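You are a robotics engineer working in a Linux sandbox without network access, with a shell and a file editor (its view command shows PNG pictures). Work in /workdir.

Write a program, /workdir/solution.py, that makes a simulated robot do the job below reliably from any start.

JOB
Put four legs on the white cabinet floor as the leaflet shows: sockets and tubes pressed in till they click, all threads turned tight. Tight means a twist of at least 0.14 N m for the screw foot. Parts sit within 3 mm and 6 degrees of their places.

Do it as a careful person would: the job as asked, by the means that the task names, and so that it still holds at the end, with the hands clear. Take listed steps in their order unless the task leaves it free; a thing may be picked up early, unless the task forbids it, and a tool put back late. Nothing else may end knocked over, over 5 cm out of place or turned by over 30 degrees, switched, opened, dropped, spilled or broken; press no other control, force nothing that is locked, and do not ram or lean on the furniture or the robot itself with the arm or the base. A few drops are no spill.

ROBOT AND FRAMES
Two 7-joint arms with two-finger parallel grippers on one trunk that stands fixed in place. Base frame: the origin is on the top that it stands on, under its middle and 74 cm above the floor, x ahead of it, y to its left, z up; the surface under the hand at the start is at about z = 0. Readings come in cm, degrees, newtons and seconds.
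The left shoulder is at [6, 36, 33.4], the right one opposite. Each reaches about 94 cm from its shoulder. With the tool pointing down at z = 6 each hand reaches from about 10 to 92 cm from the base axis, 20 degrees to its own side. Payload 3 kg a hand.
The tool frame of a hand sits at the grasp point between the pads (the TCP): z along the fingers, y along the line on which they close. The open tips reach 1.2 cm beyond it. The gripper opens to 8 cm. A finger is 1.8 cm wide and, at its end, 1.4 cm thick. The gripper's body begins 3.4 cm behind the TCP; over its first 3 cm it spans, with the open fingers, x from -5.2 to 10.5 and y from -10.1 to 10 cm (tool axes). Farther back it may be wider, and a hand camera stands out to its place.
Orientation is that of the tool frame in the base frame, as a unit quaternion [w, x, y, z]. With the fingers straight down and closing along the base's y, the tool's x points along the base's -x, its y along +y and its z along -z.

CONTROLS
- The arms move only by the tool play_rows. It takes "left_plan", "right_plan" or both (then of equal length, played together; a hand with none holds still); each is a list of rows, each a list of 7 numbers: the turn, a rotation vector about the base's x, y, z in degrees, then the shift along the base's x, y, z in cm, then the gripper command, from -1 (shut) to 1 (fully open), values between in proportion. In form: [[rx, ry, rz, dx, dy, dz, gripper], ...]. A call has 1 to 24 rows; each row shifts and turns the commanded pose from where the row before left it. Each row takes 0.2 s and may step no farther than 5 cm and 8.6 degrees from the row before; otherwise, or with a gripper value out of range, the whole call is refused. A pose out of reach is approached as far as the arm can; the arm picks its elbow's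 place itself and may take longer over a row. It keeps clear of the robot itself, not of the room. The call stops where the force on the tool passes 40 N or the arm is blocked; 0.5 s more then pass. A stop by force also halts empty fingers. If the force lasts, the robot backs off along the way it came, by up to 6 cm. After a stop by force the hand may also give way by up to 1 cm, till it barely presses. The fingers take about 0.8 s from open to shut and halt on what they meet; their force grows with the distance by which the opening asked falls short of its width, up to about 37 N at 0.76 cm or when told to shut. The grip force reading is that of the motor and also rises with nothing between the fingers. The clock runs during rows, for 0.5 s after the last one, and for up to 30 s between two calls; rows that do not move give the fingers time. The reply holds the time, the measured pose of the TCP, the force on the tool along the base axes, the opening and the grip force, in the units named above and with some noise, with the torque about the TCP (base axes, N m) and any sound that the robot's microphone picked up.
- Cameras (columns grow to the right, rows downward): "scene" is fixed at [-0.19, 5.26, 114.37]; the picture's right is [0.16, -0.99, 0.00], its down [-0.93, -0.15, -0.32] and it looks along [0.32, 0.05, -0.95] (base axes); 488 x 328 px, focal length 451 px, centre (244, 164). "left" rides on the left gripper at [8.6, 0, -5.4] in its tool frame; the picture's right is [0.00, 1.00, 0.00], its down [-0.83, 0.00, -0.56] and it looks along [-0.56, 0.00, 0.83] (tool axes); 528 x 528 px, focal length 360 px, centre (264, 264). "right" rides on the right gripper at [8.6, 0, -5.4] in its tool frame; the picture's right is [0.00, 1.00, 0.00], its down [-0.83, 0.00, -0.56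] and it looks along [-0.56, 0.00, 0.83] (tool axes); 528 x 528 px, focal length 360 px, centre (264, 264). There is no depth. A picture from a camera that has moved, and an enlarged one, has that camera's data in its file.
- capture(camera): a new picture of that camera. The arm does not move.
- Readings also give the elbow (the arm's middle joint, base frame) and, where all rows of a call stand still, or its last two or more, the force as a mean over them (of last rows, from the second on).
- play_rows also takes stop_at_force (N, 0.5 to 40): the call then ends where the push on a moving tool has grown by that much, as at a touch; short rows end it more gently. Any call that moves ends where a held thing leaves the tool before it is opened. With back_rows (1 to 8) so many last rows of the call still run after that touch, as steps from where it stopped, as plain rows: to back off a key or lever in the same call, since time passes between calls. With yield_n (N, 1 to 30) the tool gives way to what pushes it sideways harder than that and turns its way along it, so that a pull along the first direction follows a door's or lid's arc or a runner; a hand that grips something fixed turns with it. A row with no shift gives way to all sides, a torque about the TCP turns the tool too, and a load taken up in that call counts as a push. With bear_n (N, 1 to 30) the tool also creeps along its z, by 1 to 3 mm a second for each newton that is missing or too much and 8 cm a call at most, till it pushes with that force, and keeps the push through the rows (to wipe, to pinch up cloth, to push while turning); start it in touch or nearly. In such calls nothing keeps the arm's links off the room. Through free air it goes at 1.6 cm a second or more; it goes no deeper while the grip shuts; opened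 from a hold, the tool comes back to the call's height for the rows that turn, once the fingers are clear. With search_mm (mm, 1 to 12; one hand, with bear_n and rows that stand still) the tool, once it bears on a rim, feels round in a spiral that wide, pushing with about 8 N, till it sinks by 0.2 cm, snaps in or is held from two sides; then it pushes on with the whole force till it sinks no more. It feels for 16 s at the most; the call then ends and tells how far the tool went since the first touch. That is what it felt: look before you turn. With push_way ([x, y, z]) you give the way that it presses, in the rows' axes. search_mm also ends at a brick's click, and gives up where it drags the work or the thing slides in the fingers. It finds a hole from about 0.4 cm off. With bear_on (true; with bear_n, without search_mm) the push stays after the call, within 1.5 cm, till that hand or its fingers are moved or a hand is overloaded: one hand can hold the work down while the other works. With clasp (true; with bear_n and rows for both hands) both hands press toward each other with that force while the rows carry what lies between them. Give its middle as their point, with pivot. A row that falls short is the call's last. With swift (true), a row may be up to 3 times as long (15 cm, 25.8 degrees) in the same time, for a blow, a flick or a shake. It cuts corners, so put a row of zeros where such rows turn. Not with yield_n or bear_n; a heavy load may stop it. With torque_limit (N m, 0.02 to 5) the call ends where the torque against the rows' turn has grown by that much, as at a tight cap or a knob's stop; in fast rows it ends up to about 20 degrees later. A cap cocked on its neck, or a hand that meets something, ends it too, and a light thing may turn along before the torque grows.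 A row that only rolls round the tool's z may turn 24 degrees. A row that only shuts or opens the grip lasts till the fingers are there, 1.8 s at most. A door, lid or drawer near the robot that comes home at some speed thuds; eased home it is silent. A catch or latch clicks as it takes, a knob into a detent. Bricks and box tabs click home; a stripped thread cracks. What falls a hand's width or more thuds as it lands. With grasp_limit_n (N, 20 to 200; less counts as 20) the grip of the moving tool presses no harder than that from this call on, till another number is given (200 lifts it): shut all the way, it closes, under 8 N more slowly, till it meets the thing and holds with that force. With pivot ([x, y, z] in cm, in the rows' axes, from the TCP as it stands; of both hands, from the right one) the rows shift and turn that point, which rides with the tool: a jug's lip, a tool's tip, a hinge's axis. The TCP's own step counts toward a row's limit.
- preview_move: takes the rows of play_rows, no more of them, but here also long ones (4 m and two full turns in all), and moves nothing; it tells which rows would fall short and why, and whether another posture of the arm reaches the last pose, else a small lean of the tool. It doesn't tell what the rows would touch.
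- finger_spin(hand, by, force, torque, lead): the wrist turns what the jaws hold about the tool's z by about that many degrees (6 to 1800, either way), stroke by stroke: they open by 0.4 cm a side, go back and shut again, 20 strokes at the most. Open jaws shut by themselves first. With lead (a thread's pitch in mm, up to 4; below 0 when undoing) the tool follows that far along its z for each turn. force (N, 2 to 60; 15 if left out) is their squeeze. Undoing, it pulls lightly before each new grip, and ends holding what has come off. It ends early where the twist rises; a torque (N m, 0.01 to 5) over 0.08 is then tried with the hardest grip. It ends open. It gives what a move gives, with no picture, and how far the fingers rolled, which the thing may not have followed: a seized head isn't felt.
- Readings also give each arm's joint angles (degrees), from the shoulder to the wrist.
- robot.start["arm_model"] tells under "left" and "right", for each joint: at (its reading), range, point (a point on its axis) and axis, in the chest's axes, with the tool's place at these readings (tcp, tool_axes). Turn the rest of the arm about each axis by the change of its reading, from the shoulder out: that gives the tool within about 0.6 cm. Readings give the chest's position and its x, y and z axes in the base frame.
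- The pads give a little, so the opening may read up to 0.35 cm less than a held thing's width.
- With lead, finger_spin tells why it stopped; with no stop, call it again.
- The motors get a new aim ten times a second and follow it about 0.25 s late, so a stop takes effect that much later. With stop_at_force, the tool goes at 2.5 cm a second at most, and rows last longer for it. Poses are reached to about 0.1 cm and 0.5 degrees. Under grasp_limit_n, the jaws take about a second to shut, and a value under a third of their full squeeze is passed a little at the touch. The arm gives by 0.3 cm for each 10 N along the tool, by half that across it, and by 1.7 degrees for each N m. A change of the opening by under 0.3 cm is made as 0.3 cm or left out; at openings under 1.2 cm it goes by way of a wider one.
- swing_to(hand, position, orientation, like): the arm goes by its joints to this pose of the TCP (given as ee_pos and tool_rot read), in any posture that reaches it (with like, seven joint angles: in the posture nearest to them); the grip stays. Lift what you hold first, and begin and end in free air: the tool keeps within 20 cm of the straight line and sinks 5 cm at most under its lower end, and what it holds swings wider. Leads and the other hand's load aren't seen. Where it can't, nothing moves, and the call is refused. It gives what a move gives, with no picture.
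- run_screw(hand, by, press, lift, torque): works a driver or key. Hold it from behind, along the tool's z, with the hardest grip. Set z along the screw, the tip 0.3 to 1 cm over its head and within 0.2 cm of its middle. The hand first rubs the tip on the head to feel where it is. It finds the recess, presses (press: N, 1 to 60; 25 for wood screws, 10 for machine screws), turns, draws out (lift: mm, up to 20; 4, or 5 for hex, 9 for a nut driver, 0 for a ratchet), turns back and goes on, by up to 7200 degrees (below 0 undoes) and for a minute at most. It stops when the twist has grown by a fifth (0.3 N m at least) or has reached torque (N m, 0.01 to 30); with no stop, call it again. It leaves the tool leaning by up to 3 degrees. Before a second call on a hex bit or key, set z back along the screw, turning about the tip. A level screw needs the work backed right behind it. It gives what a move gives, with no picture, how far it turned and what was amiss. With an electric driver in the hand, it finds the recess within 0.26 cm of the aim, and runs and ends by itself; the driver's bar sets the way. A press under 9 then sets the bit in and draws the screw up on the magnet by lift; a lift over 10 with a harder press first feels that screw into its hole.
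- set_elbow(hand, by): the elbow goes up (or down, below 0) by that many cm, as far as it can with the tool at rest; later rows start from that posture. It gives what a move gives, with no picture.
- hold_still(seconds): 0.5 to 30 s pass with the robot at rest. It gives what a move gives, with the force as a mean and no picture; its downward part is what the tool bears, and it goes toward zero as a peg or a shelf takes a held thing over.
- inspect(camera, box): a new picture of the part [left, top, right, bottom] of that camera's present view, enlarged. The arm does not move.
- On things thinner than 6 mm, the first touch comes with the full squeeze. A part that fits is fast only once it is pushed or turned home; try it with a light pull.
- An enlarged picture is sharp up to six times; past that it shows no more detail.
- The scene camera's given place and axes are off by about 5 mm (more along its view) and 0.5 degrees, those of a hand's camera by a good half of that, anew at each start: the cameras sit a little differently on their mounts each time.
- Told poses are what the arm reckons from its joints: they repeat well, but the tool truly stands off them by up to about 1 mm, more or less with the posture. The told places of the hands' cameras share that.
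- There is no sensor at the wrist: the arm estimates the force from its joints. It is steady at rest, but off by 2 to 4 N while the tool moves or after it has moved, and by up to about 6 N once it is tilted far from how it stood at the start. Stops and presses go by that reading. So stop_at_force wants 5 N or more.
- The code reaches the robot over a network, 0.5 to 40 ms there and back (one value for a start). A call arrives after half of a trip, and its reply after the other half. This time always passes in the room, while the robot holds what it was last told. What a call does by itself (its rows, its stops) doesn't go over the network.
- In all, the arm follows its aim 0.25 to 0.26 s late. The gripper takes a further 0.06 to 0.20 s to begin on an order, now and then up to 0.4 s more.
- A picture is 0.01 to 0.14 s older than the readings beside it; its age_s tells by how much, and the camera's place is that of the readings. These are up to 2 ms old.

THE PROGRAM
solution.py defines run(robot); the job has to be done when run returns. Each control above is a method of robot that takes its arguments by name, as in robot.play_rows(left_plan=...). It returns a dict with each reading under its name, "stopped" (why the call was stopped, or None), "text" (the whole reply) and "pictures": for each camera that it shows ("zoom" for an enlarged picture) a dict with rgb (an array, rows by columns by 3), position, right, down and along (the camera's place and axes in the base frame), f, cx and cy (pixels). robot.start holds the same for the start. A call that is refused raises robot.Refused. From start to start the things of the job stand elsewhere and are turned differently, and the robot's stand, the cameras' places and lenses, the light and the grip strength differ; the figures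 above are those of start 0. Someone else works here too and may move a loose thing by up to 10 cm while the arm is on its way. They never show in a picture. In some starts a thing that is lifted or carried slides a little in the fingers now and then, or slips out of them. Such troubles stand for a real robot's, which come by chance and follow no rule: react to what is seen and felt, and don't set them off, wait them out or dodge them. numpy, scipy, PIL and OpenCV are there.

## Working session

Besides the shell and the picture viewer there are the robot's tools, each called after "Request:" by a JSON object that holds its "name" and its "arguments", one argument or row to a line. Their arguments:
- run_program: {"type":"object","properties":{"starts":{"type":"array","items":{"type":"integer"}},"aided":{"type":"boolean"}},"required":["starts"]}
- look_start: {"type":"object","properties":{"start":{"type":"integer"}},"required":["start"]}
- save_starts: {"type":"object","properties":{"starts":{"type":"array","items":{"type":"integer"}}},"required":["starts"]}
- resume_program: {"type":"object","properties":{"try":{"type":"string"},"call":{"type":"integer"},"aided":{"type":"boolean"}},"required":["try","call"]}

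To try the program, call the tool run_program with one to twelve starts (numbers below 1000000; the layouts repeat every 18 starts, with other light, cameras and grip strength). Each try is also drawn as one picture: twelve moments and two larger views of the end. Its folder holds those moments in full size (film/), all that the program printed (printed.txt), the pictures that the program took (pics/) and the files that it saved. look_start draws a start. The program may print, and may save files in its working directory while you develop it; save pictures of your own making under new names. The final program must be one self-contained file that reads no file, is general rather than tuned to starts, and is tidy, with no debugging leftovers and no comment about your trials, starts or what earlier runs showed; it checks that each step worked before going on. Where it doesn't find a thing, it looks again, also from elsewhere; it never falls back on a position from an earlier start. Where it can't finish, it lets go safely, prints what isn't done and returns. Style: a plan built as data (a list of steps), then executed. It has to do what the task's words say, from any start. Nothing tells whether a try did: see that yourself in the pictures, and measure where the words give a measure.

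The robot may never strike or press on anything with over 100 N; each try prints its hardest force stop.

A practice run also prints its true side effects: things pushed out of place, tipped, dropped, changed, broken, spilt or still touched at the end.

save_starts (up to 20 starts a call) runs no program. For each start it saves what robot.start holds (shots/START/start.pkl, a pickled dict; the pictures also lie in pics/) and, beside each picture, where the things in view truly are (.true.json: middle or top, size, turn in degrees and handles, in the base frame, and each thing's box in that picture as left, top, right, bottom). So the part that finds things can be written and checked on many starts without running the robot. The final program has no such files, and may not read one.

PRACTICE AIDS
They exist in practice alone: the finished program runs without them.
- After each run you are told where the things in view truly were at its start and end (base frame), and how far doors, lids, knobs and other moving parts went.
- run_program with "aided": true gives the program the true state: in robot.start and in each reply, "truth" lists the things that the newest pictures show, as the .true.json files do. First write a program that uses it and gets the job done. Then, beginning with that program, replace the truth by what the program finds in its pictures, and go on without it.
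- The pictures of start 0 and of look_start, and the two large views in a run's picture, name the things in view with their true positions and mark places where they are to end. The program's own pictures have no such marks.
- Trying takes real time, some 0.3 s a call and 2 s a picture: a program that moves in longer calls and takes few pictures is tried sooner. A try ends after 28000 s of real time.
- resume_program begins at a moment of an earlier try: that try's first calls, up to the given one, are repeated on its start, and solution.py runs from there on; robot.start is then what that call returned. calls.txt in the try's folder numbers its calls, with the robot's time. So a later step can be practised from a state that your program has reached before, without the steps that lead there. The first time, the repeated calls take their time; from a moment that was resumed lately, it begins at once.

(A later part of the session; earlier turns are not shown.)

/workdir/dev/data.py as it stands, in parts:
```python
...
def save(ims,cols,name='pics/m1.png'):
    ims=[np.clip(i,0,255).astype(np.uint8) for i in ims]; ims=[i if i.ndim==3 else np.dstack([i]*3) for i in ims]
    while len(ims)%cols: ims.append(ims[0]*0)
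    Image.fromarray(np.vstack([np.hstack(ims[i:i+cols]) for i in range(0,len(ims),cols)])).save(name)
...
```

View /workdir/runs/075_start303/film.png

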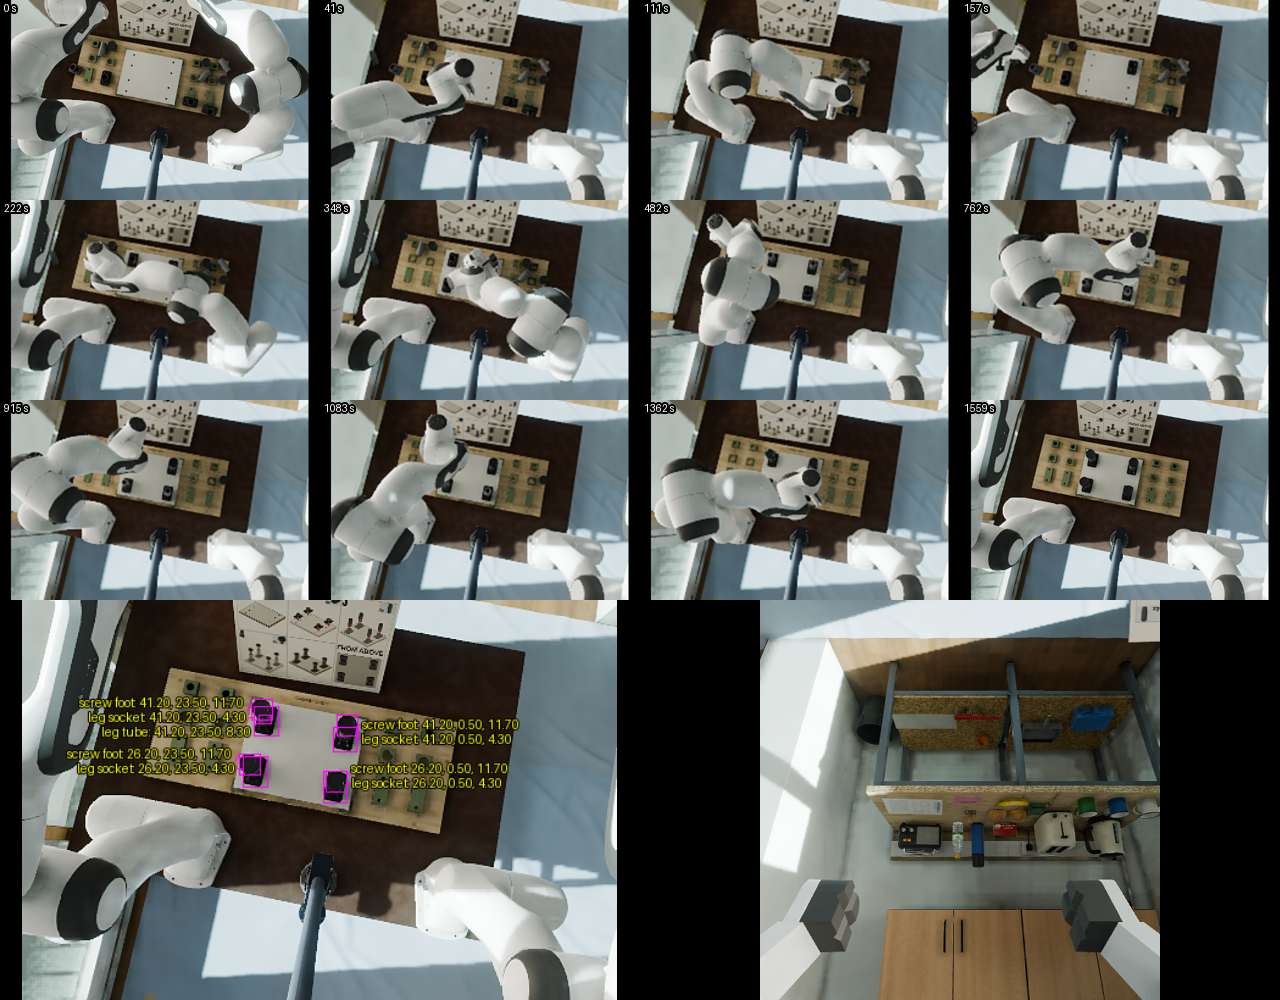

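Request:
{"name": "run_program", "arguments": {
  "starts": [400,401,402,403,404,405,406,407,410,411,412,413],
  "aided": false
}}

```text
start 400: the program ran to its end; ended at 1414 s after 648 calls; force stops 0; side effects: none; picture: runs/076_start400/film.png
truly, at the start (base frame, cm): leg socket middle [28.0, 36.5, 3.8], turned -90.0 degrees; leg socket middle [29.6, 55.9, 2.8], turned -114.0 degrees; leg socket middle [17.6, -14.0, 2.8], turned 144.0 degrees; leg socket middle [23.6, -29.2, 3.5], turned 103.0 degrees; leg tube middle [49.1, 40.2, 3.2], turned -124.0 degrees; leg tube middle [38.9, 53.1, 3.2], turned -117.0 degrees; leg tube middle [33.9, -10.2, 5.6], turned 151.0 degrees; leg tube middle [38.0, -23.0, 5.6], turned -90.0 degrees; screw foot middle [46.1, 33.2, 3.8], turned -99.0 degrees; screw foot middle [49.4, 53.6, 3.8], turned -40.0 degrees; screw foot middle [41.6, -16.2, 3.8], turned 140.0 degrees; screw foot middle [49.7, -20.6, 3.8], turned 88.0 degrees; leg leaflet middle [65.7, 10.1, 13.3], turned -89.0 degrees
truly, at the end (base frame, cm): leg socket middle [41.2, 0.5, 4.3], turned -90.0 degrees; leg socket middle [41.2, 23.5, 4.3], turned -90.0 degrees; leg socket middle [26.2, 23.5, 4.3], turned 90.0 degrees; leg socket middle [26.2, 0.5, 4.3], turned 90.0 degrees; leg tube middle [26.2, 23.5, 8.3], turned -32.0 degrees; leg tube middle [41.2, 0.5, 8.3], turned 180.0 degrees; leg tube middle [41.2, 23.5, 8.3], turned -120.0 degrees; screw foot middle [26.2, 0.5, 11.7], turned -148.0 degrees; screw foot middle [41.2, 23.5, 11.7], turned -49.0 degrees; screw foot middle [26.2, 23.5, 11.7], turned 155.0 degrees; screw foot middle [41.2, 0.5, 11.7], turned 134.0 degrees
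All four legs are fitted and tight.

start 401: the program ran to its end; ended at 1603 s after 742 calls; force stops 1, the hardest at 41 N; side effects: none; picture: runs/076_start401/film.png
truly, at the start (base frame, cm): leg socket middle [28.0, 26.5, 3.8], turned -90.0 degrees; leg socket middle [29.8, 44.9, 2.8], turned 6.0 degrees; leg socket middle [18.4, -27.6, 2.8], turned -112.0 degrees; leg socket middle [28.6, -40.3, 2.8], turned 39.0 degrees; leg tube middle [38.4, 33.0, 3.2], turned 87.0 degrees; leg tube middle [22.6, 43.2, 3.2], turned 30.0 degrees; leg tube middle [38.0, -22.5, 5.6], turned -90.0 degrees; leg tube middle [38.0, -33.0, 5.6], turned -90.0 degrees; screw foot middle [42.8, 25.6, 3.8], turned -162.0 degrees; screw foot middle [44.5, 42.9, 3.8], turned -77.0 degrees; screw foot middle [46.7, -22.5, 3.8], turned -90.0 degrees; screw foot middle [49.6, -40.4, 3.8], turned -13.0 degrees; leg leaflet middle [65.5, 2.2, 13.3], turned -93.0 degrees; cabinet floor middle [33.7, 2.0, 2.4], turned -90.0 degrees; leg kit board middle [35.5, 2.0, 1.8], turned -90.0 degrees
truly, at the end (base frame, cm): leg socket middle [41.2, -9.5, 4.3], turned -90.0 degrees; leg socket middle [26.2, 13.5, 4.3], turned -90.0 degrees; leg socket middle [26.2, -9.5, 4.3], turned -90.0 degrees; leg socket middle [41.2, 13.5, 4.3], turned 90.0 degrees; leg tube middle [26.2, 13.5, 8.3], turned -23.0 degrees; leg tube middle [26.2, -9.5, 8.3], turned 88.0 degrees; leg tube middle [41.2, -9.5, 8.3], turned -75.0 degrees; leg tube middle [41.2, 13.5, 8.3], turned -45.0 degrees; screw foot middle [26.2, 13.5, 11.7], turned -165.0 degrees; screw foot middle [26.2, -9.5, 11.7], turned -166.0 degrees; screw foot middle [41.2, -9.5, 11.7], turned -77.0 degrees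; screw foot middle [41.2, 13.5, 11.7], turned 47.0 degrees
All four legs are fitted and tight.

start 402: the program ran to its end; ended at 1613 s after 764 calls; force stops 0; side effects: none; picture: runs/076_start402/film.png
truly, at the start (base frame, cm): leg socket middle [28.0, 31.5, 3.8], turned -90.0 degrees; leg socket middle [27.4, -37.1, 2.8], turned 36.0 degrees; leg socket middle [27.6, -23.3, 3.5], turned 115.0 degrees; leg tube middle [38.0, 31.5, 5.6], turned -90.0 degrees; leg tube middle [38.0, -17.5, 5.6], turned -90.0 degrees; leg tube middle [43.8, -34.0, 3.2], turned -116.0 degrees; screw foot middle [46.7, 31.5, 3.8], turned -90.0 degrees; screw foot middle [40.1, 58.4, 2.3], turned -56.0 degrees; screw foot middle [43.7, -20.1, 3.8], turned 0.0 degrees; screw foot middle [50.8, -28.7, 3.8], turned 113.0 degrees; leg leaflet middle [65.5, 2.1, 13.3], turned -89.0 degrees; cabinet floor middle [33.7, 7.0, 2.4], turned -90.0 degrees; leg kit board middle [35.5, 7.0, 1.8], turned -90.0 degrees
truly, at the end (base frame, cm): leg socket middle [41.2, -4.6, 4.3], turned -90.0 degrees; leg socket middle [26.2, 18.5, 4.3], turned -90.0 degrees; leg socket middle [26.2, -4.5, 4.3], turned -90.0 degrees; leg socket middle [41.2, 18.4, 4.3], turned 90.0 degrees; leg tube middle [41.2, 18.4, 8.3], turned -105.0 degrees; leg tube middle [26.2, -4.5, 8.3], turned -90.0 degrees; leg tube middle [41.2, -4.6, 8.3], turned -91.0 degrees; leg tube middle [26.2, 18.5, 8.3], turned -90.0 degrees; screw foot middle [26.2, 18.5, 11.7], turned -120.0 degrees; screw foot middle [26.2, -4.5, 11.7], turned -16.0 degrees; screw foot middle [41.2, 18.4, 11.7], turned 84.0 degrees; screw foot middle [41.2, -4.6, 11.7], turned 133.0 degrees
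Setback in "screw in the far left foot": the foot slipped out of the fingers.
All four legs are fitted and tight.

start 403: the program ran to its end; ended at 1733 s after 842 calls; force stops 0; side effects: none; picture: runs/076_start403/film.png
truly, at the start (base frame, cm): leg socket middle [28.0, 16.5, 3.8], turned -90.0 degrees; leg socket middle [33.4, 34.4, 3.6], turned -105.0 degrees; leg socket middle [19.4, -41.3, 3.6], turned 170.0 degrees; leg socket middle [24.6, -50.6, 3.6], turned 87.0 degrees; leg tube middle [48.7, 22.8, 3.2], turned -89.0 degrees; leg tube middle [38.0, 27.0, 5.6], turned -90.0 degrees; leg tube middle [26.3, -27.7, 3.2], turned -97.0 degrees; leg tube middle [38.0, -43.0, 5.6], turned -90.0 degrees; screw foot middle [45.3, 13.4, 3.8], turned 11.0 degrees; screw foot middle [49.5, 31.6, 3.8], turned 8.0 degrees; screw foot middle [49.9, -32.9, 3.8], turned -112.0 degrees; screw foot middle [42.4, -50.7, 3.8], turned 14.0 degrees; leg leaflet middle [64.6, -10.1, 13.3], turned -92.0 degrees; cabinet floor middle [33.7, -8.0, 2.4], turned -90.0 degrees; leg kit board middle [35.5, -8.0, 1.8], turned -90.0 degrees
truly, at the end (base frame, cm): leg socket middle [41.2, -19.5, 4.3], turned -90.0 degrees; leg socket middle [41.2, 3.5, 4.3], turned -90.0 degrees; leg socket middle [26.2, -19.5, 4.3], turned -90.0 degrees; leg socket middle [26.2, 3.5, 4.3], turned 90.0 degrees; leg tube middle [26.2, 3.5, 8.3], turned -76.0 degrees; leg tube middle [41.2, -19.5, 8.3], turned 165.0 degrees; leg tube middle [26.2, -19.5, 8.3], turned 73.0 degrees; leg tube middle [41.2, 3.5, 8.3], turned 30.0 degrees; screw foot middle [41.2, 3.5, 11.7], turned 14.0 degrees; screw foot middle [41.2, -19.5, 11.7], turned -50.0 degrees; screw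 foot middle [26.2, 3.5, 11.7], turned -66.0 degrees; screw foot middle [26.2, -19.5, 11.7], turned 134.0 degrees
All four legs are fitted and tight.

start 404: the program ran to its end; ended at 1482 s after 666 calls; force stops 0; side effects: none; picture: runs/076_start404/film.png
truly, at the start (base frame, cm): leg socket middle [28.0, 26.5, 3.8], turned -90.0 degrees; leg socket middle [36.0, 47.2, 2.0], turned 95.0 degrees; leg socket middle [18.6, -23.0, 2.8], turned 66.0 degrees; leg socket middle [27.4, -40.0, 2.9], turned -179.0 degrees; leg tube middle [40.6, 30.9, 3.2], turned -81.0 degrees; leg tube middle [46.4, 44.6, 3.2], turned 105.0 degrees; leg tube middle [41.7, -18.9, 3.2], turned -166.0 degrees; leg tube middle [42.9, -37.7, 3.2], turned 9.0 degrees; screw foot middle [47.2, 29.8, 3.8], turned -19.0 degrees; screw foot middle [46.7, 37.0, 3.8], turned -90.0 degrees; screw foot middle [49.9, -29.6, 3.8], turned 95.0 degrees; screw foot middle [51.6, -39.8, 3.8], turned 57.0 degrees; leg leaflet middle [63.2, 4.9, 13.3], turned -90.0 degrees; cabinet floor middle [33.7, 2.0, 2.4], turned -90.0 degrees; leg kit board middle [35.5, 2.0, 1.8], turned -90.0 degrees
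truly, at the end (base frame, cm): leg socket middle [41.2, -9.5, 4.3], turned -90.0 degrees; leg socket middle [41.2, 13.5, 4.3], turned 90.0 degrees; leg socket middle [26.2, 13.5, 4.3], turned -90.0 degrees; leg socket middle [26.2, -9.5, 4.3], turned 90.0 degrees; leg tube middle [26.2, -9.5, 8.3], turned 105.0 degrees; leg tube middle [41.2, -9.5, 8.3], turned 60.0 degrees; leg tube middle [26.2, 13.5, 8.3], turned -61.0 degrees; leg tube middle [41.2, 13.5, 8.3], turned -105.0 degrees; screw foot middle [41.2, -9.5, 11.7], turned -76.0 degrees; screw foot middle [26.2, -9.5, 11.7], turned -164.0 degrees; screw foot middle [26.2, 13.5, 11.7], turned 126.0 degrees; screw foot middle [41.2, 13.5, 11.7], turned 103.0 degrees
All four legs are fitted and tight.

start 405: the program ran to its end; ended at 1661 s after 814 calls; force stops 0; side effects: none; picture: runs/076_start405/film.png
truly, at the start (base frame, cm): leg socket middle [28.0, 26.5, 3.8], turned -90.0 degrees; leg socket middle [28.0, 37.0, 3.8], turned -90.0 degrees; leg socket middle [26.1, -43.0, 2.0], turned -95.0 degrees; leg socket middle [20.3, -27.0, 2.9], turned 75.0 degrees; leg tube middle [42.3, 33.3, 3.2], turned -13.0 degrees; leg tube middle [34.6, 43.9, 3.2], turned -57.0 degrees; leg tube middle [42.7, -26.6, 3.2], turned -7.0 degrees; leg tube middle [52.7, -47.2, 1.7], turned 147.0 degrees; screw foot middle [46.7, 26.5, 3.8], turned -90.0 degrees; screw foot middle [51.1, 37.0, 3.8], turned 22.0 degrees; screw foot middle [46.7, -22.5, 3.8], turned -90.0 degrees; screw foot middle [54.0, -52.6, 2.3], turned 173.0 degrees; leg leaflet middle [63.3, 6.8, 13.3], turned -90.0 degrees; cabinet floor middle [33.7, 2.0, 2.4], turned -90.0 degrees
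truly, at the end (base frame, cm): leg socket middle [41.2, -9.5, 4.3], turned -90.0 degrees; leg socket middle [41.2, 13.5, 4.3], turned -90.0 degrees; leg socket middle [26.2, 13.5, 4.3], turned -90.0 degrees; leg socket middle [26.2, -9.5, 4.3], turned 90.0 degrees; leg tube middle [26.2, -9.5, 8.3], turned -75.0 degrees; leg tube middle [41.2, -9.5, 8.3], turned -121.0 degrees; leg tube middle [26.2, 13.5, 8.3], turned -106.0 degrees; leg tube middle [41.2, 13.5, 8.3], turned -71.0 degrees; screw foot middle [26.2, 13.5, 11.7], turned -88.0 degrees; screw foot middle [41.2, -9.5, 11.7], turned -23.0 degrees; screw foot middle [41.2, 13.5, 11.7], turned -48.0 degrees; screw foot middle [26.2, -9.5, 11.7], turned 124.0 degrees
Setback in "press in the far right socket": the socket slipped out of the fingers.
Setback in "press in the near left tube": the tube slipped out of the fingers.
All four legs are fitted and tight.

start 406: the program ran to its end; ended at 1560 s after 735 calls; force stops 1, the hardest at 42 N; side effects: none; picture: runs/076_start406/film.png
truly, at the start (base frame, cm): leg socket middle [28.0, 26.5, 3.8], turned -90.0 degrees; leg socket middle [28.0, 37.0, 3.8], turned -90.0 degrees; leg socket middle [26.2, -43.1, 2.0], turned 89.0 degrees; leg socket middle [19.0, -33.1, 2.8], turned -130.0 degrees; leg tube middle [38.0, 26.5, 5.6], turned -90.0 degrees; leg tube middle [26.5, 44.3, 3.2], turned 127.0 degrees; leg tube middle [44.4, -27.1, 3.2], turned -122.0 degrees; leg tube middle [48.5, -40.3, 3.2], turned 80.0 degrees; screw foot middle [46.8, 31.8, 3.8], turned 126.0 degrees; screw foot middle [46.9, 40.9, 3.8], turned -148.0 degrees; screw foot middle [46.4, -19.2, 3.8], turned -1.0 degrees; screw foot middle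 [39.5, -39.5, 3.8], turned 165.0 degrees; leg leaflet middle [63.7, -0.4, 13.3], turned -90.0 degrees; cabinet floor middle [33.7, 2.0, 2.4], turned -90.0 degrees; leg kit board middle [35.5, 2.0, 1.8], turned -90.0 degrees
truly, at the end (base frame, cm): leg socket middle [41.2, -9.5, 4.3], turned -90.0 degrees; leg socket middle [41.2, 13.5, 4.3], turned -90.0 degrees; leg socket middle [26.2, 13.5, 4.3], turned 90.0 degrees; leg socket middle [26.2, -9.5, 4.3], turned -90.0 degrees; leg tube middle [41.2, -9.5, 8.3], turned 135.0 degrees; leg tube middle [26.2, 13.5, 8.3], turned -61.0 degrees; leg tube middle [26.2, -9.5, 8.3], turned 135.0 degrees; leg tube middle [41.2, 13.5, 8.3], turned -75.0 degrees; screw foot middle [41.2, 13.5, 11.7], turned 81.0 degrees; screw foot middle [26.2, -9.5, 11.7], turned 153.0 degrees; screw foot middle [41.2, -9.5, 11.7], turned 1.0 degrees; screw foot middle [26.2, 13.5, 11.7], turned -60.0 degrees
All four legs are fitted and tight.

start 407: the program ran to its end; ended at 1941 s after 899 calls; force stops 0; side effects: none; picture: runs/076_start407/film.png
truly, at the start (base frame, cm): leg socket middle [28.0, 26.5, 3.8], turned -90.0 degrees; leg socket middle [28.0, 37.0, 3.8], turned -90.0 degrees; leg socket middle [36.0, -41.7, 2.8], turned 42.0 degrees; leg socket middle [24.3, -35.5, 3.8], turned -143.0 degrees; leg tube middle [38.0, 26.5, 5.6], turned -90.0 degrees; leg tube middle [27.2, 45.3, 3.2], turned -171.0 degrees; leg tube middle [19.6, -20.2, 3.2], turned 116.0 degrees; leg tube middle [50.2, -48.2, 1.7], turned 107.0 degrees; screw foot middle [47.8, 32.9, 3.8], turned -146.0 degrees; screw foot middle [49.9, -26.9, 3.8], turned 22.0 degrees; screw foot middle [42.1, -30.8, 3.8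], turned 93.0 degrees; leg leaflet middle [65.1, 2.4, 13.3], turned -89.0 degrees; cabinet floor middle [33.7, 2.0, 2.4], turned -90.0 degrees; leg kit board middle [35.5, 2.0, 1.8], turned -90.0 degrees
truly, at the end (base frame, cm): leg socket middle [41.2, -9.5, 4.3], turned -90.0 degrees; leg socket middle [26.2, 13.5, 4.3], turned -90.0 degrees; leg socket middle [41.2, 13.5, 4.3], turned 90.0 degrees; leg socket middle [26.2, -9.5, 4.3], turned 90.0 degrees; leg tube middle [41.2, -9.5, 8.3], turned -120.0 degrees; leg tube middle [26.2, 13.5, 8.3], turned -15.0 degrees; leg tube middle [26.2, -9.5, 8.3], turned -1.0 degrees; leg tube middle [41.2, 13.5, 8.3], turned 112.0 degrees; screw foot middle [41.2, -9.5, 11.7], turned 140.0 degrees; screw foot middle [26.2, -9.5, 11.7], turned 176.0 degrees; screw foot middle [41.2, 13.5, 11.7], turned 67.0 degrees; screw foot middle [26.2, 13.5, 11.7], turned -177.0 degrees
Setback in "press in the near right tube": a tube no longer lies where it was seen.
Setback in "press in the near right tube": no free way was found for the left arm.
All four legs are fitted and tight.

start 410: the program ran to its end; ended at 1521 s after 735 calls; force stops 0; side effects: none; picture: runs/076_start410/film.png
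truly, at the start (base frame, cm): leg socket middle [28.0, 36.5, 3.8], turned -90.0 degrees; leg socket middle [40.5, 55.4, 2.8], turned 54.0 degrees; leg socket middle [35.0, -32.2, 2.8], turned -25.0 degrees; leg socket middle [19.5, -23.4, 3.6], turned -7.0 degrees; leg tube middle [38.0, 36.5, 5.6], turned -90.0 degrees; leg tube middle [27.9, 68.6, 1.7], turned 71.0 degrees; leg tube middle [38.0, -12.5, 5.6], turned -90.0 degrees; leg tube middle [51.2, -27.8, 3.2], turned -54.0 degrees; screw foot middle [46.7, 36.5, 3.8], turned -90.0 degrees; screw foot middle [50.6, 51.4, 3.8], turned -4.0 degrees; screw foot middle [47.6, -15.7, 3.8], turned 58.0 degrees; screw foot middle [43.8, -33.6, 1.9], turned -179.0 degrees; leg leaflet middle [65.4, 12.8, 13.3], turned -93.0 degrees; cabinet floor middle [33.7, 12.0, 2.4], turned -90.0 degrees; leg kit board middle [35.5, 12.0, 1.8], turned -90.0 degrees
truly, at the end (base frame, cm): leg socket middle [26.2, 23.5, 4.3], turned -90.0 degrees; leg socket middle [41.2, 0.5, 4.3], turned -90.0 degrees; leg socket middle [41.2, 23.5, 4.3], turned -90.0 degrees; leg socket middle [26.2, 0.5, 4.3], turned -90.0 degrees; leg tube middle [41.2, 23.5, 8.3], turned -105.0 degrees; leg tube middle [41.2, 0.5, 8.3], turned -60.0 degrees; leg tube middle [26.2, 23.5, 8.3], turned -45.0 degrees; screw foot middle [41.2, 23.5, 11.7], turned -59.0 degrees; screw foot middle [41.2, 0.5, 11.7], turned -95.0 degrees; screw foot middle [26.2, 0.5, 11.7], turned 81.0 degrees; screw foot middle [26.2, 23.5, 11.7], turned -11.0 degrees
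Setback in "screw in the far right foot": a foot no longer lies where it was seen.
All four legs are fitted and tight.

start 411: the program ran to its end; ended at 1731 s after 847 calls; force stops 1, the hardest at 42 N; side effects: none; picture: runs/076_start411/film.png
truly, at the start (base frame, cm): leg socket middle [28.0, 36.5, 3.8], turned -90.0 degrees; leg socket middle [30.0, 55.2, 2.8], turned 166.0 degrees; leg socket middle [23.8, -13.0, 3.8], turned -2.0 degrees; leg socket middle [21.2, -24.5, 3.5], turned -6.0 degrees; leg tube middle [43.8, 42.2, 3.2], turned 119.0 degrees; leg tube middle [34.0, 69.3, 1.7], turned 121.0 degrees; leg tube middle [39.8, -18.1, 3.2], turned 58.0 degrees; leg tube middle [48.5, -28.3, 3.2], turned 137.0 degrees; screw foot middle [46.7, 36.5, 3.8], turned -90.0 degrees; screw foot middle [49.4, 54.3, 3.8], turned 173.0 degrees; screw foot middle [47.2, -17.6, 3.8], turned -41.0 degrees; screw foot middle [39.3, -28.7, 3.8], turned 90.0 degrees; leg leaflet middle [65.5, 14.3, 13.3], turned -88.0 degrees
truly, at the end (base frame, cm): leg socket middle [26.2, 23.5, 4.3], turned -90.0 degrees; leg socket middle [41.2, 23.5, 4.3], turned 90.0 degrees; leg socket middle [41.2, 0.5, 4.3], turned 90.0 degrees; leg socket middle [26.2, 0.5, 4.3], turned -90.0 degrees; leg tube middle [26.2, 23.5, 8.3], turned -136.0 degrees; leg tube middle [41.2, 23.5, 8.3], turned -132.0 degrees; leg tube middle [41.2, 0.5, 8.3], turned 125.0 degrees; screw foot middle [26.2, 0.5, 11.7], turned -131.0 degrees; screw foot middle [41.2, 23.5, 11.7], turned 98.0 degrees; screw foot middle [41.2, 0.5, 11.7], turned 5.0 degrees; screw foot middle [26.2, 23.5, 11.7], turned 106.0 degrees
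Setback in "press in the near right tube": the tube slipped out of the fingers.
Setback in "press in the near right tube": the tube slipped out of the fingers.
All four legs are fitted and tight.

start 412: the program ran to its end; ended at 1531 s after 726 calls; force stops 0; side effects: none; picture: runs/076_start412/film.png
truly, at the start (base frame, cm): leg socket middle [28.0, 36.5, 3.8], turned -90.0 degrees; leg socket middle [28.0, 47.0, 3.8], turned -90.0 degrees; leg socket middle [18.0, -22.4, 2.8], turned 16.0 degrees; leg socket middle [30.8, -29.9, 2.9], turned -7.0 degrees; leg tube middle [38.0, 36.5, 5.6], turned -90.0 degrees; leg tube middle [63.5, 40.2, 1.7], turned 8.0 degrees; leg tube middle [38.0, -12.5, 5.6], turned -90.0 degrees; leg tube middle [39.2, -27.0, 3.2], turned 71.0 degrees; screw foot middle [45.2, 32.4, 3.8], turned -180.0 degrees; screw foot middle [49.2, 51.4, 3.8], turned 174.0 degrees; screw foot middle [46.7, -12.5, 3.8], turned -90.0 degrees; screw foot middle [48.1, -29.7, 3.8], turned 131.0 degrees; leg leaflet middle [65.4, 10.5, 13.3], turned -91.0 degrees; cabinet floor middle [33.7, 12.0, 2.4], turned -90.0 degrees; leg kit board middle [35.5, 12.0, 1.8], turned -90.0 degrees
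truly, at the end (base frame, cm): leg socket middle [26.2, 23.5, 4.3], turned -90.0 degrees; leg socket middle [26.2, 0.5, 4.3], turned -90.0 degrees; leg socket middle [41.2, 23.5, 4.3], turned -90.0 degrees; leg socket middle [41.2, 0.5, 4.3], turned -90.0 degrees; leg tube middle [41.2, 23.5, 8.3], turned -104.0 degrees; leg tube middle [41.2, 0.5, 8.3], turned -76.0 degrees; leg tube middle [26.2, 23.5, 8.3], turned -73.0 degrees; screw foot middle [41.2, 23.5, 11.7], turned -164.0 degrees; screw foot middle [26.2, 23.5, 11.7], turned 39.0 degrees; screw foot middle [41.2, 0.5, 11.7], turned -61.0 degrees; screw foot middle [26.2, 0.5, 11.7], turned -37.0 degrees
Setback in "screw in the near left foot": a foot no longer lies where it was seen.
All four legs are fitted and tight.

start 413: the program ran to its end; ended at 1647 s after 774 calls; force stops 1, the hardest at 42 N; side effects: none; picture: runs/076_start413/film.png
truly, at the start (base frame, cm): leg socket middle [28.0, 36.5, 3.8], turned -90.0 degrees; leg socket middle [28.0, 47.0, 3.8], turned -90.0 degrees; leg socket middle [24.5, -16.2, 3.5], turned 75.0 degrees; leg socket middle [22.4, -25.7, 3.5], turned -158.0 degrees; leg tube middle [38.0, 36.5, 5.6], turned -90.0 degrees; leg tube middle [46.6, 52.3, 3.2], turned -42.0 degrees; leg tube middle [33.8, -8.2, 3.2], turned 167.0 degrees; leg tube middle [38.0, -23.0, 5.6], turned -90.0 degrees; screw foot middle [46.7, 36.5, 3.8], turned -90.0 degrees; screw foot middle [62.2, 45.2, 2.3], turned 41.0 degrees; screw foot middle [45.7, -19.5, 3.8], turned 62.0 degrees; screw foot middle [41.6, -30.5, 3.8], turned -37.0 degrees; leg leaflet middle [64.5, 12.2, 13.3], turned -89.0 degrees; cabinet floor middle [33.7, 12.0, 2.4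], turned -90.0 degrees; leg kit board middle [35.5, 12.0, 1.8], turned -90.0 degrees
truly, at the end (base frame, cm): leg socket middle [26.2, 23.5, 4.3], turned -90.0 degrees; leg socket middle [26.2, 0.5, 4.3], turned -90.0 degrees; leg socket middle [41.2, 0.5, 4.3], turned 90.0 degrees; leg socket middle [41.2, 23.5, 4.3], turned 90.0 degrees; leg tube middle [41.2, 23.5, 8.3], turned -120.0 degrees; leg tube middle [26.2, 23.5, 8.3], turned -61.0 degrees; leg tube middle [26.2, 0.5, 8.3], turned -100.0 degrees; leg tube middle [41.2, 0.5, 8.3], turned -76.0 degrees; screw foot middle [41.2, 23.5, 11.7], turned -58.0 degrees; screw foot middle [26.2, 0.5, 11.7], turned -14.0 degrees; screw foot middle [41.2, 0.5, 11.7], turned 92.0 degrees; screw foot middle [26.2, 23.5, 11.7], turned -36.0 degrees
Setback in "press in the near left socket": the socket slipped out of the fingers.
All four legs are fitted and tight.
```

```bash
cd /workdir && ls runs/076_start400 runs/076_start400/film && python - <<'E'
from PIL import Image, ImageDraw
import glob
starts=[400,401,402,403,404,405,406,407,410,411,412,413]
W,H=488,328
M=Image.new('RGB',(4*W,3*H))
for i,s in enumerate(starts):
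    f=sorted(glob.glob(f'runs/076_start{s}/film/*'))
    sc=[x for x in f if 'end' not in x] or f
    im=Image.open(sc[-1]).convert('RGB').resize((W,H)); ImageDraw.Draw(im).text((4,4),str(s),fill=(255,255,0))
    M.paste(im,((i%4)*W,(i//4)*H))
M.save('pics/ends076.png')
E
for s in 400 401 402 403 404 405 406 407 410 411 412 413; do echo $s $(grep -c -i "thud" runs/076_start$s/calls.txt) $(grep -c -i -E "leant|blocked" runs/076_start$s/calls.txt); done; head -5 runs/076_start407/calls.txt | cut -c1-250
```

```text
runs/076_start400:
calls.txt
film
film.png
pics
printed.txt
solution.py

runs/076_start400/film:
00_0s.png
01_37s.png
02_92s.png
03_136s.png
04_195s.png
05_274s.png
06_434s.png
07_618s.png
08_896s.png
09_1063s.png
10_1260s.png
11_1414s.png
400 0 0
401 0 0
402 0 0
403 0 0
404 0 0
405 0 0
406 0 0
407 0 0
410 0 0
411 0 0
412 0 0
413 0 0
1 5.7 s play_rows
2 11.5 s play_rows
3 13.6 s swing_to
4 15.2 s swing_to
5 16.2 s hold_still
```

View /workdir/pics/ends076.png

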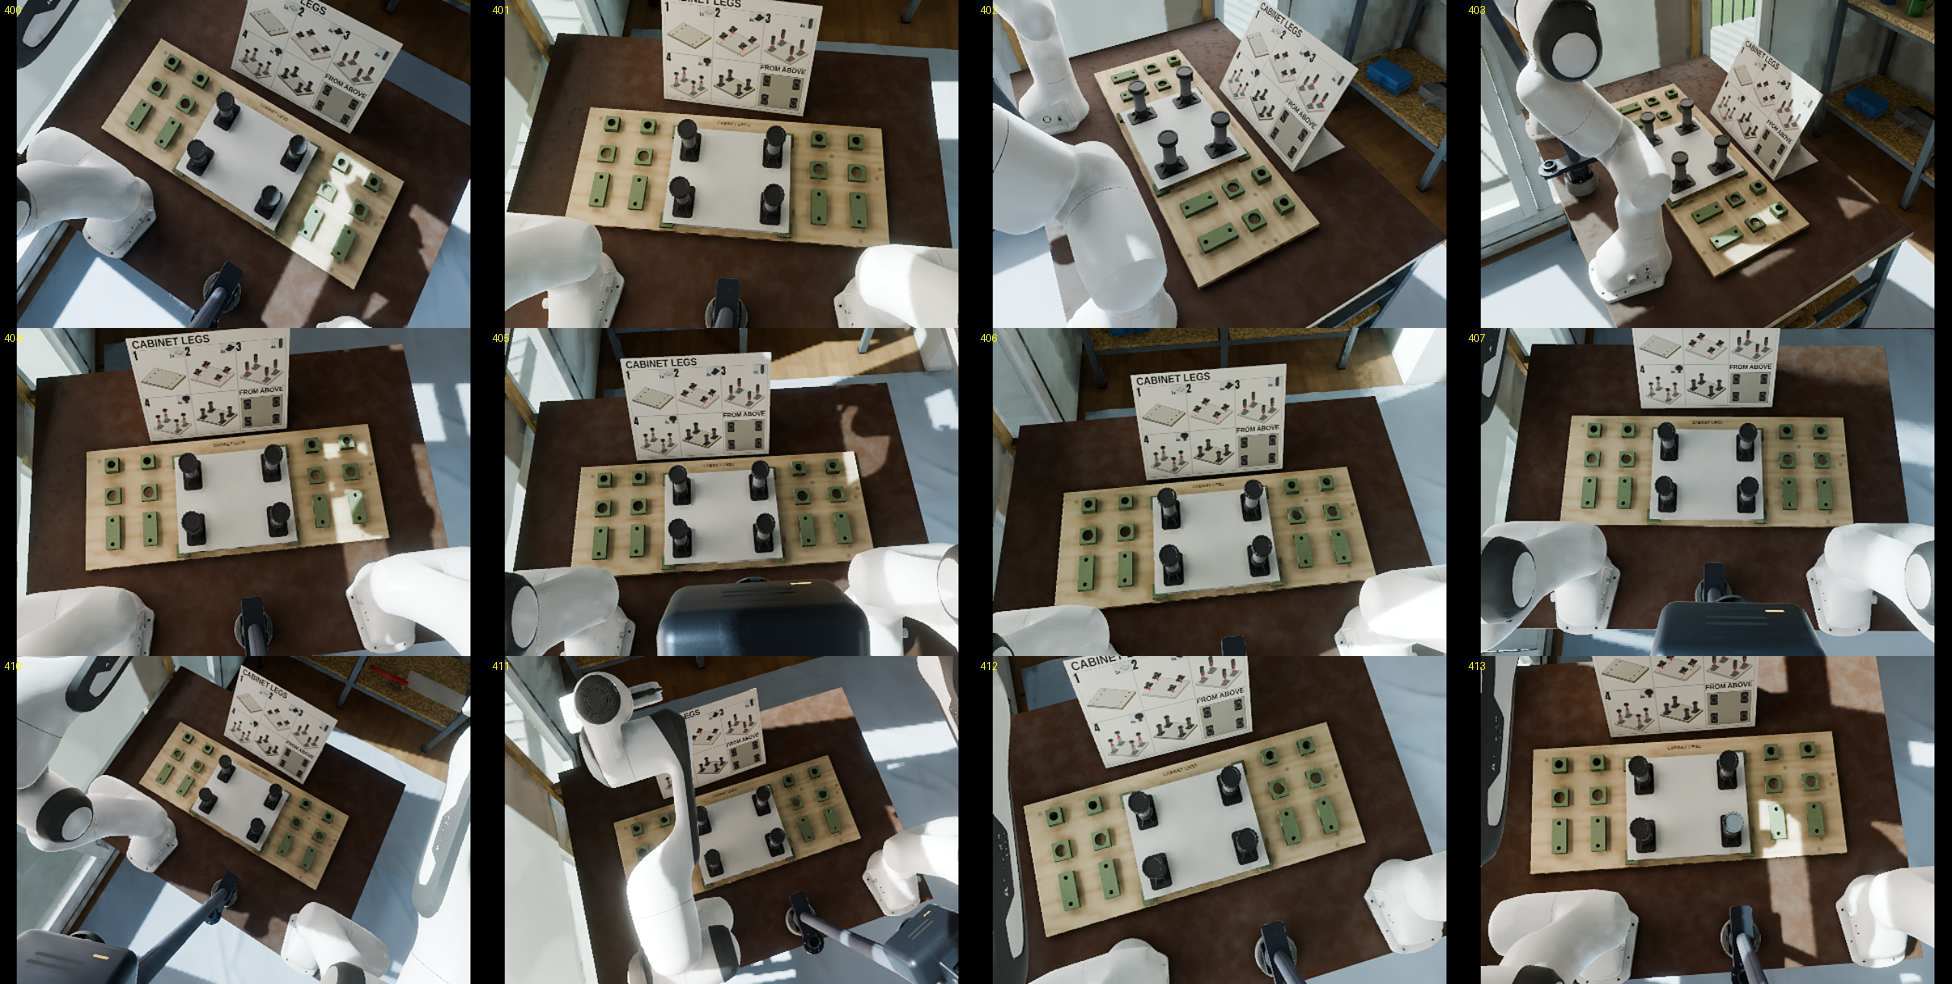

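View /workdir/runs/076_start407/film.png

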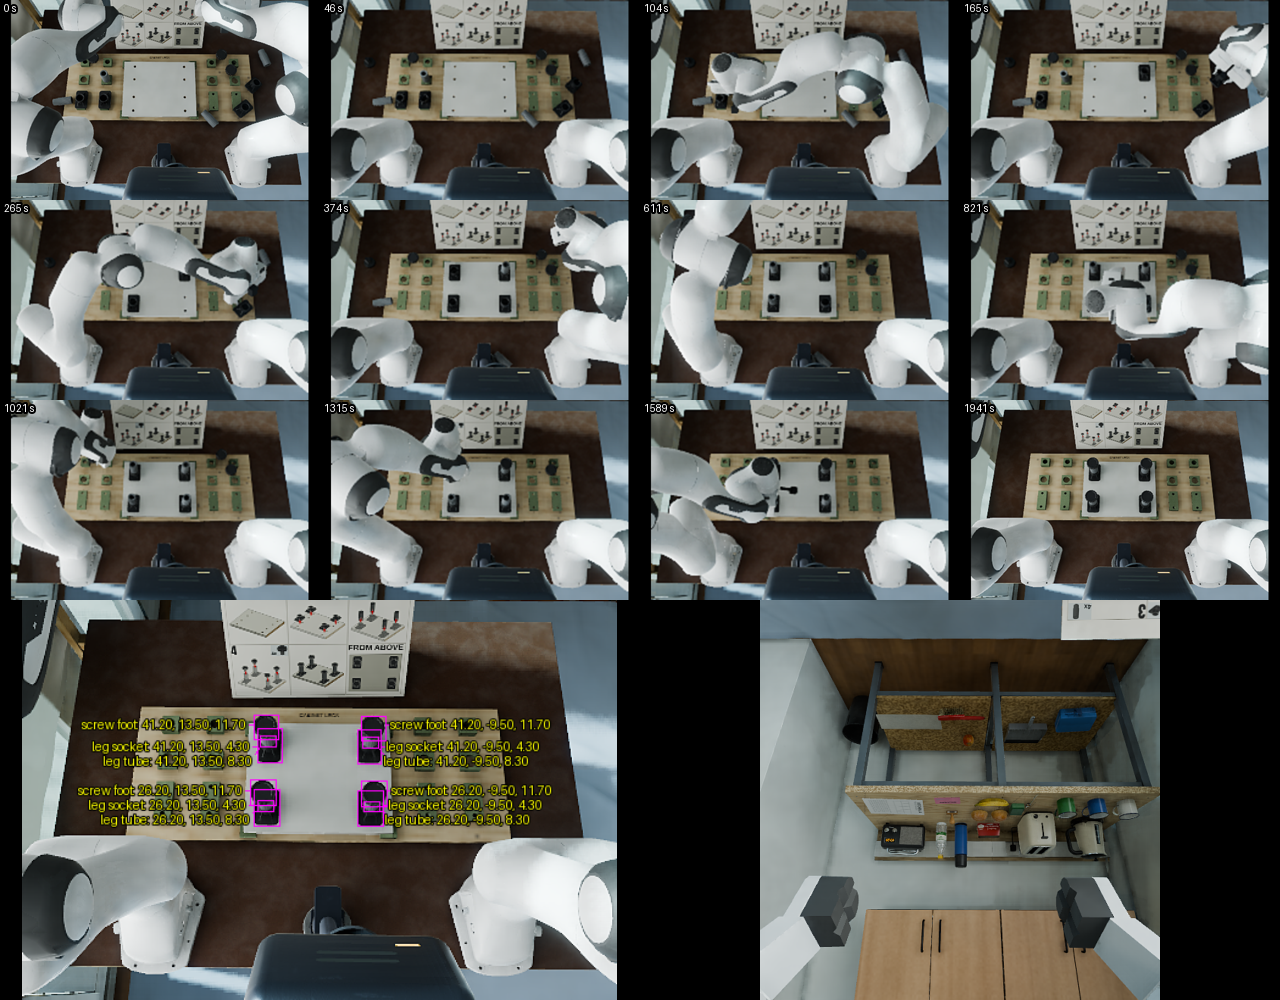

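```bash
cd /workdir && python - <<'E'
from PIL import Image, ImageDraw
import glob, numpy as np, os
rows=[]
for s in (400,410,411,412):
    f=sorted(glob.glob(f'runs/076_start{s}/pics/*.png'))
    rows.append([(s,x) for x in f[-4:]])
M=Image.new('RGB',(4*420,4*420))
for r,row in enumerate(rows):
    for c,(s,x) in enumerate(row):
        im=Image.open(x).convert('RGB').resize((420,420)); ImageDraw.Draw(im).text((4,4),f'{s} {os.path.basename(x)}',fill=(255,255,0)); M.paste(im,(c*420,r*420))
M.save('pics/last076.png')
starts=[400,401,402,403,404,405,406,407,410,411,412,413]
W,H=488,328
M=Image.new('RGB',(4*W,3*H))
for i,s in enumerate(starts):
    f=sorted(glob.glob(f'runs/076_start{s}/film/*'))
    a,b=[np.array(Image.open(x).convert('L').resize((W,H)),float) for x in (f[0],f[-1])]
    im=Image.fromarray(np.dstack([a,b,b]).astype('uint8')); ImageDraw.Draw(im).text((4,4),str(s),fill=(255,255,0)); M.paste(im,((i%4)*W,(i//4)*H))
M.save('pics/diff076.png')
E
tail -8 runs/076_start411/calls.txt; sed -n '/^def finish/,/^def run/p;/^def run/,$p' solution.py | head -80; md5sum solution.py runs/076_start411/solution.py
```

```text
840 1722.9 s hold_still
841 1722.9 s capture
842 1724.0 s swing_to
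843 1725.9 s swing_to
844 1726.9 s hold_still
845 1726.9 s capture
846 1729.4 s swing_to
847 1731.4 s swing_to
def run(robot):
    space, to_do = Workspace(robot), list(PLAN)
    while to_do and carry_out(space, to_do[0]):
        to_do.pop(0)
    not_done = [step.name for step in to_do]
    try:
        withdraw(space)
    except TROUBLES as setback:
        not_done.append(f'draw the arms back ({setback})')
    if not_done:
        print(f'Not done: {"; ".join(not_done)}.')
    else:
        print('All four legs are fitted and tight.')
201ebc78b430e52a147653170de2d342  solution.py
201ebc78b430e52a147653170de2d342  runs/076_start411/solution.py
```

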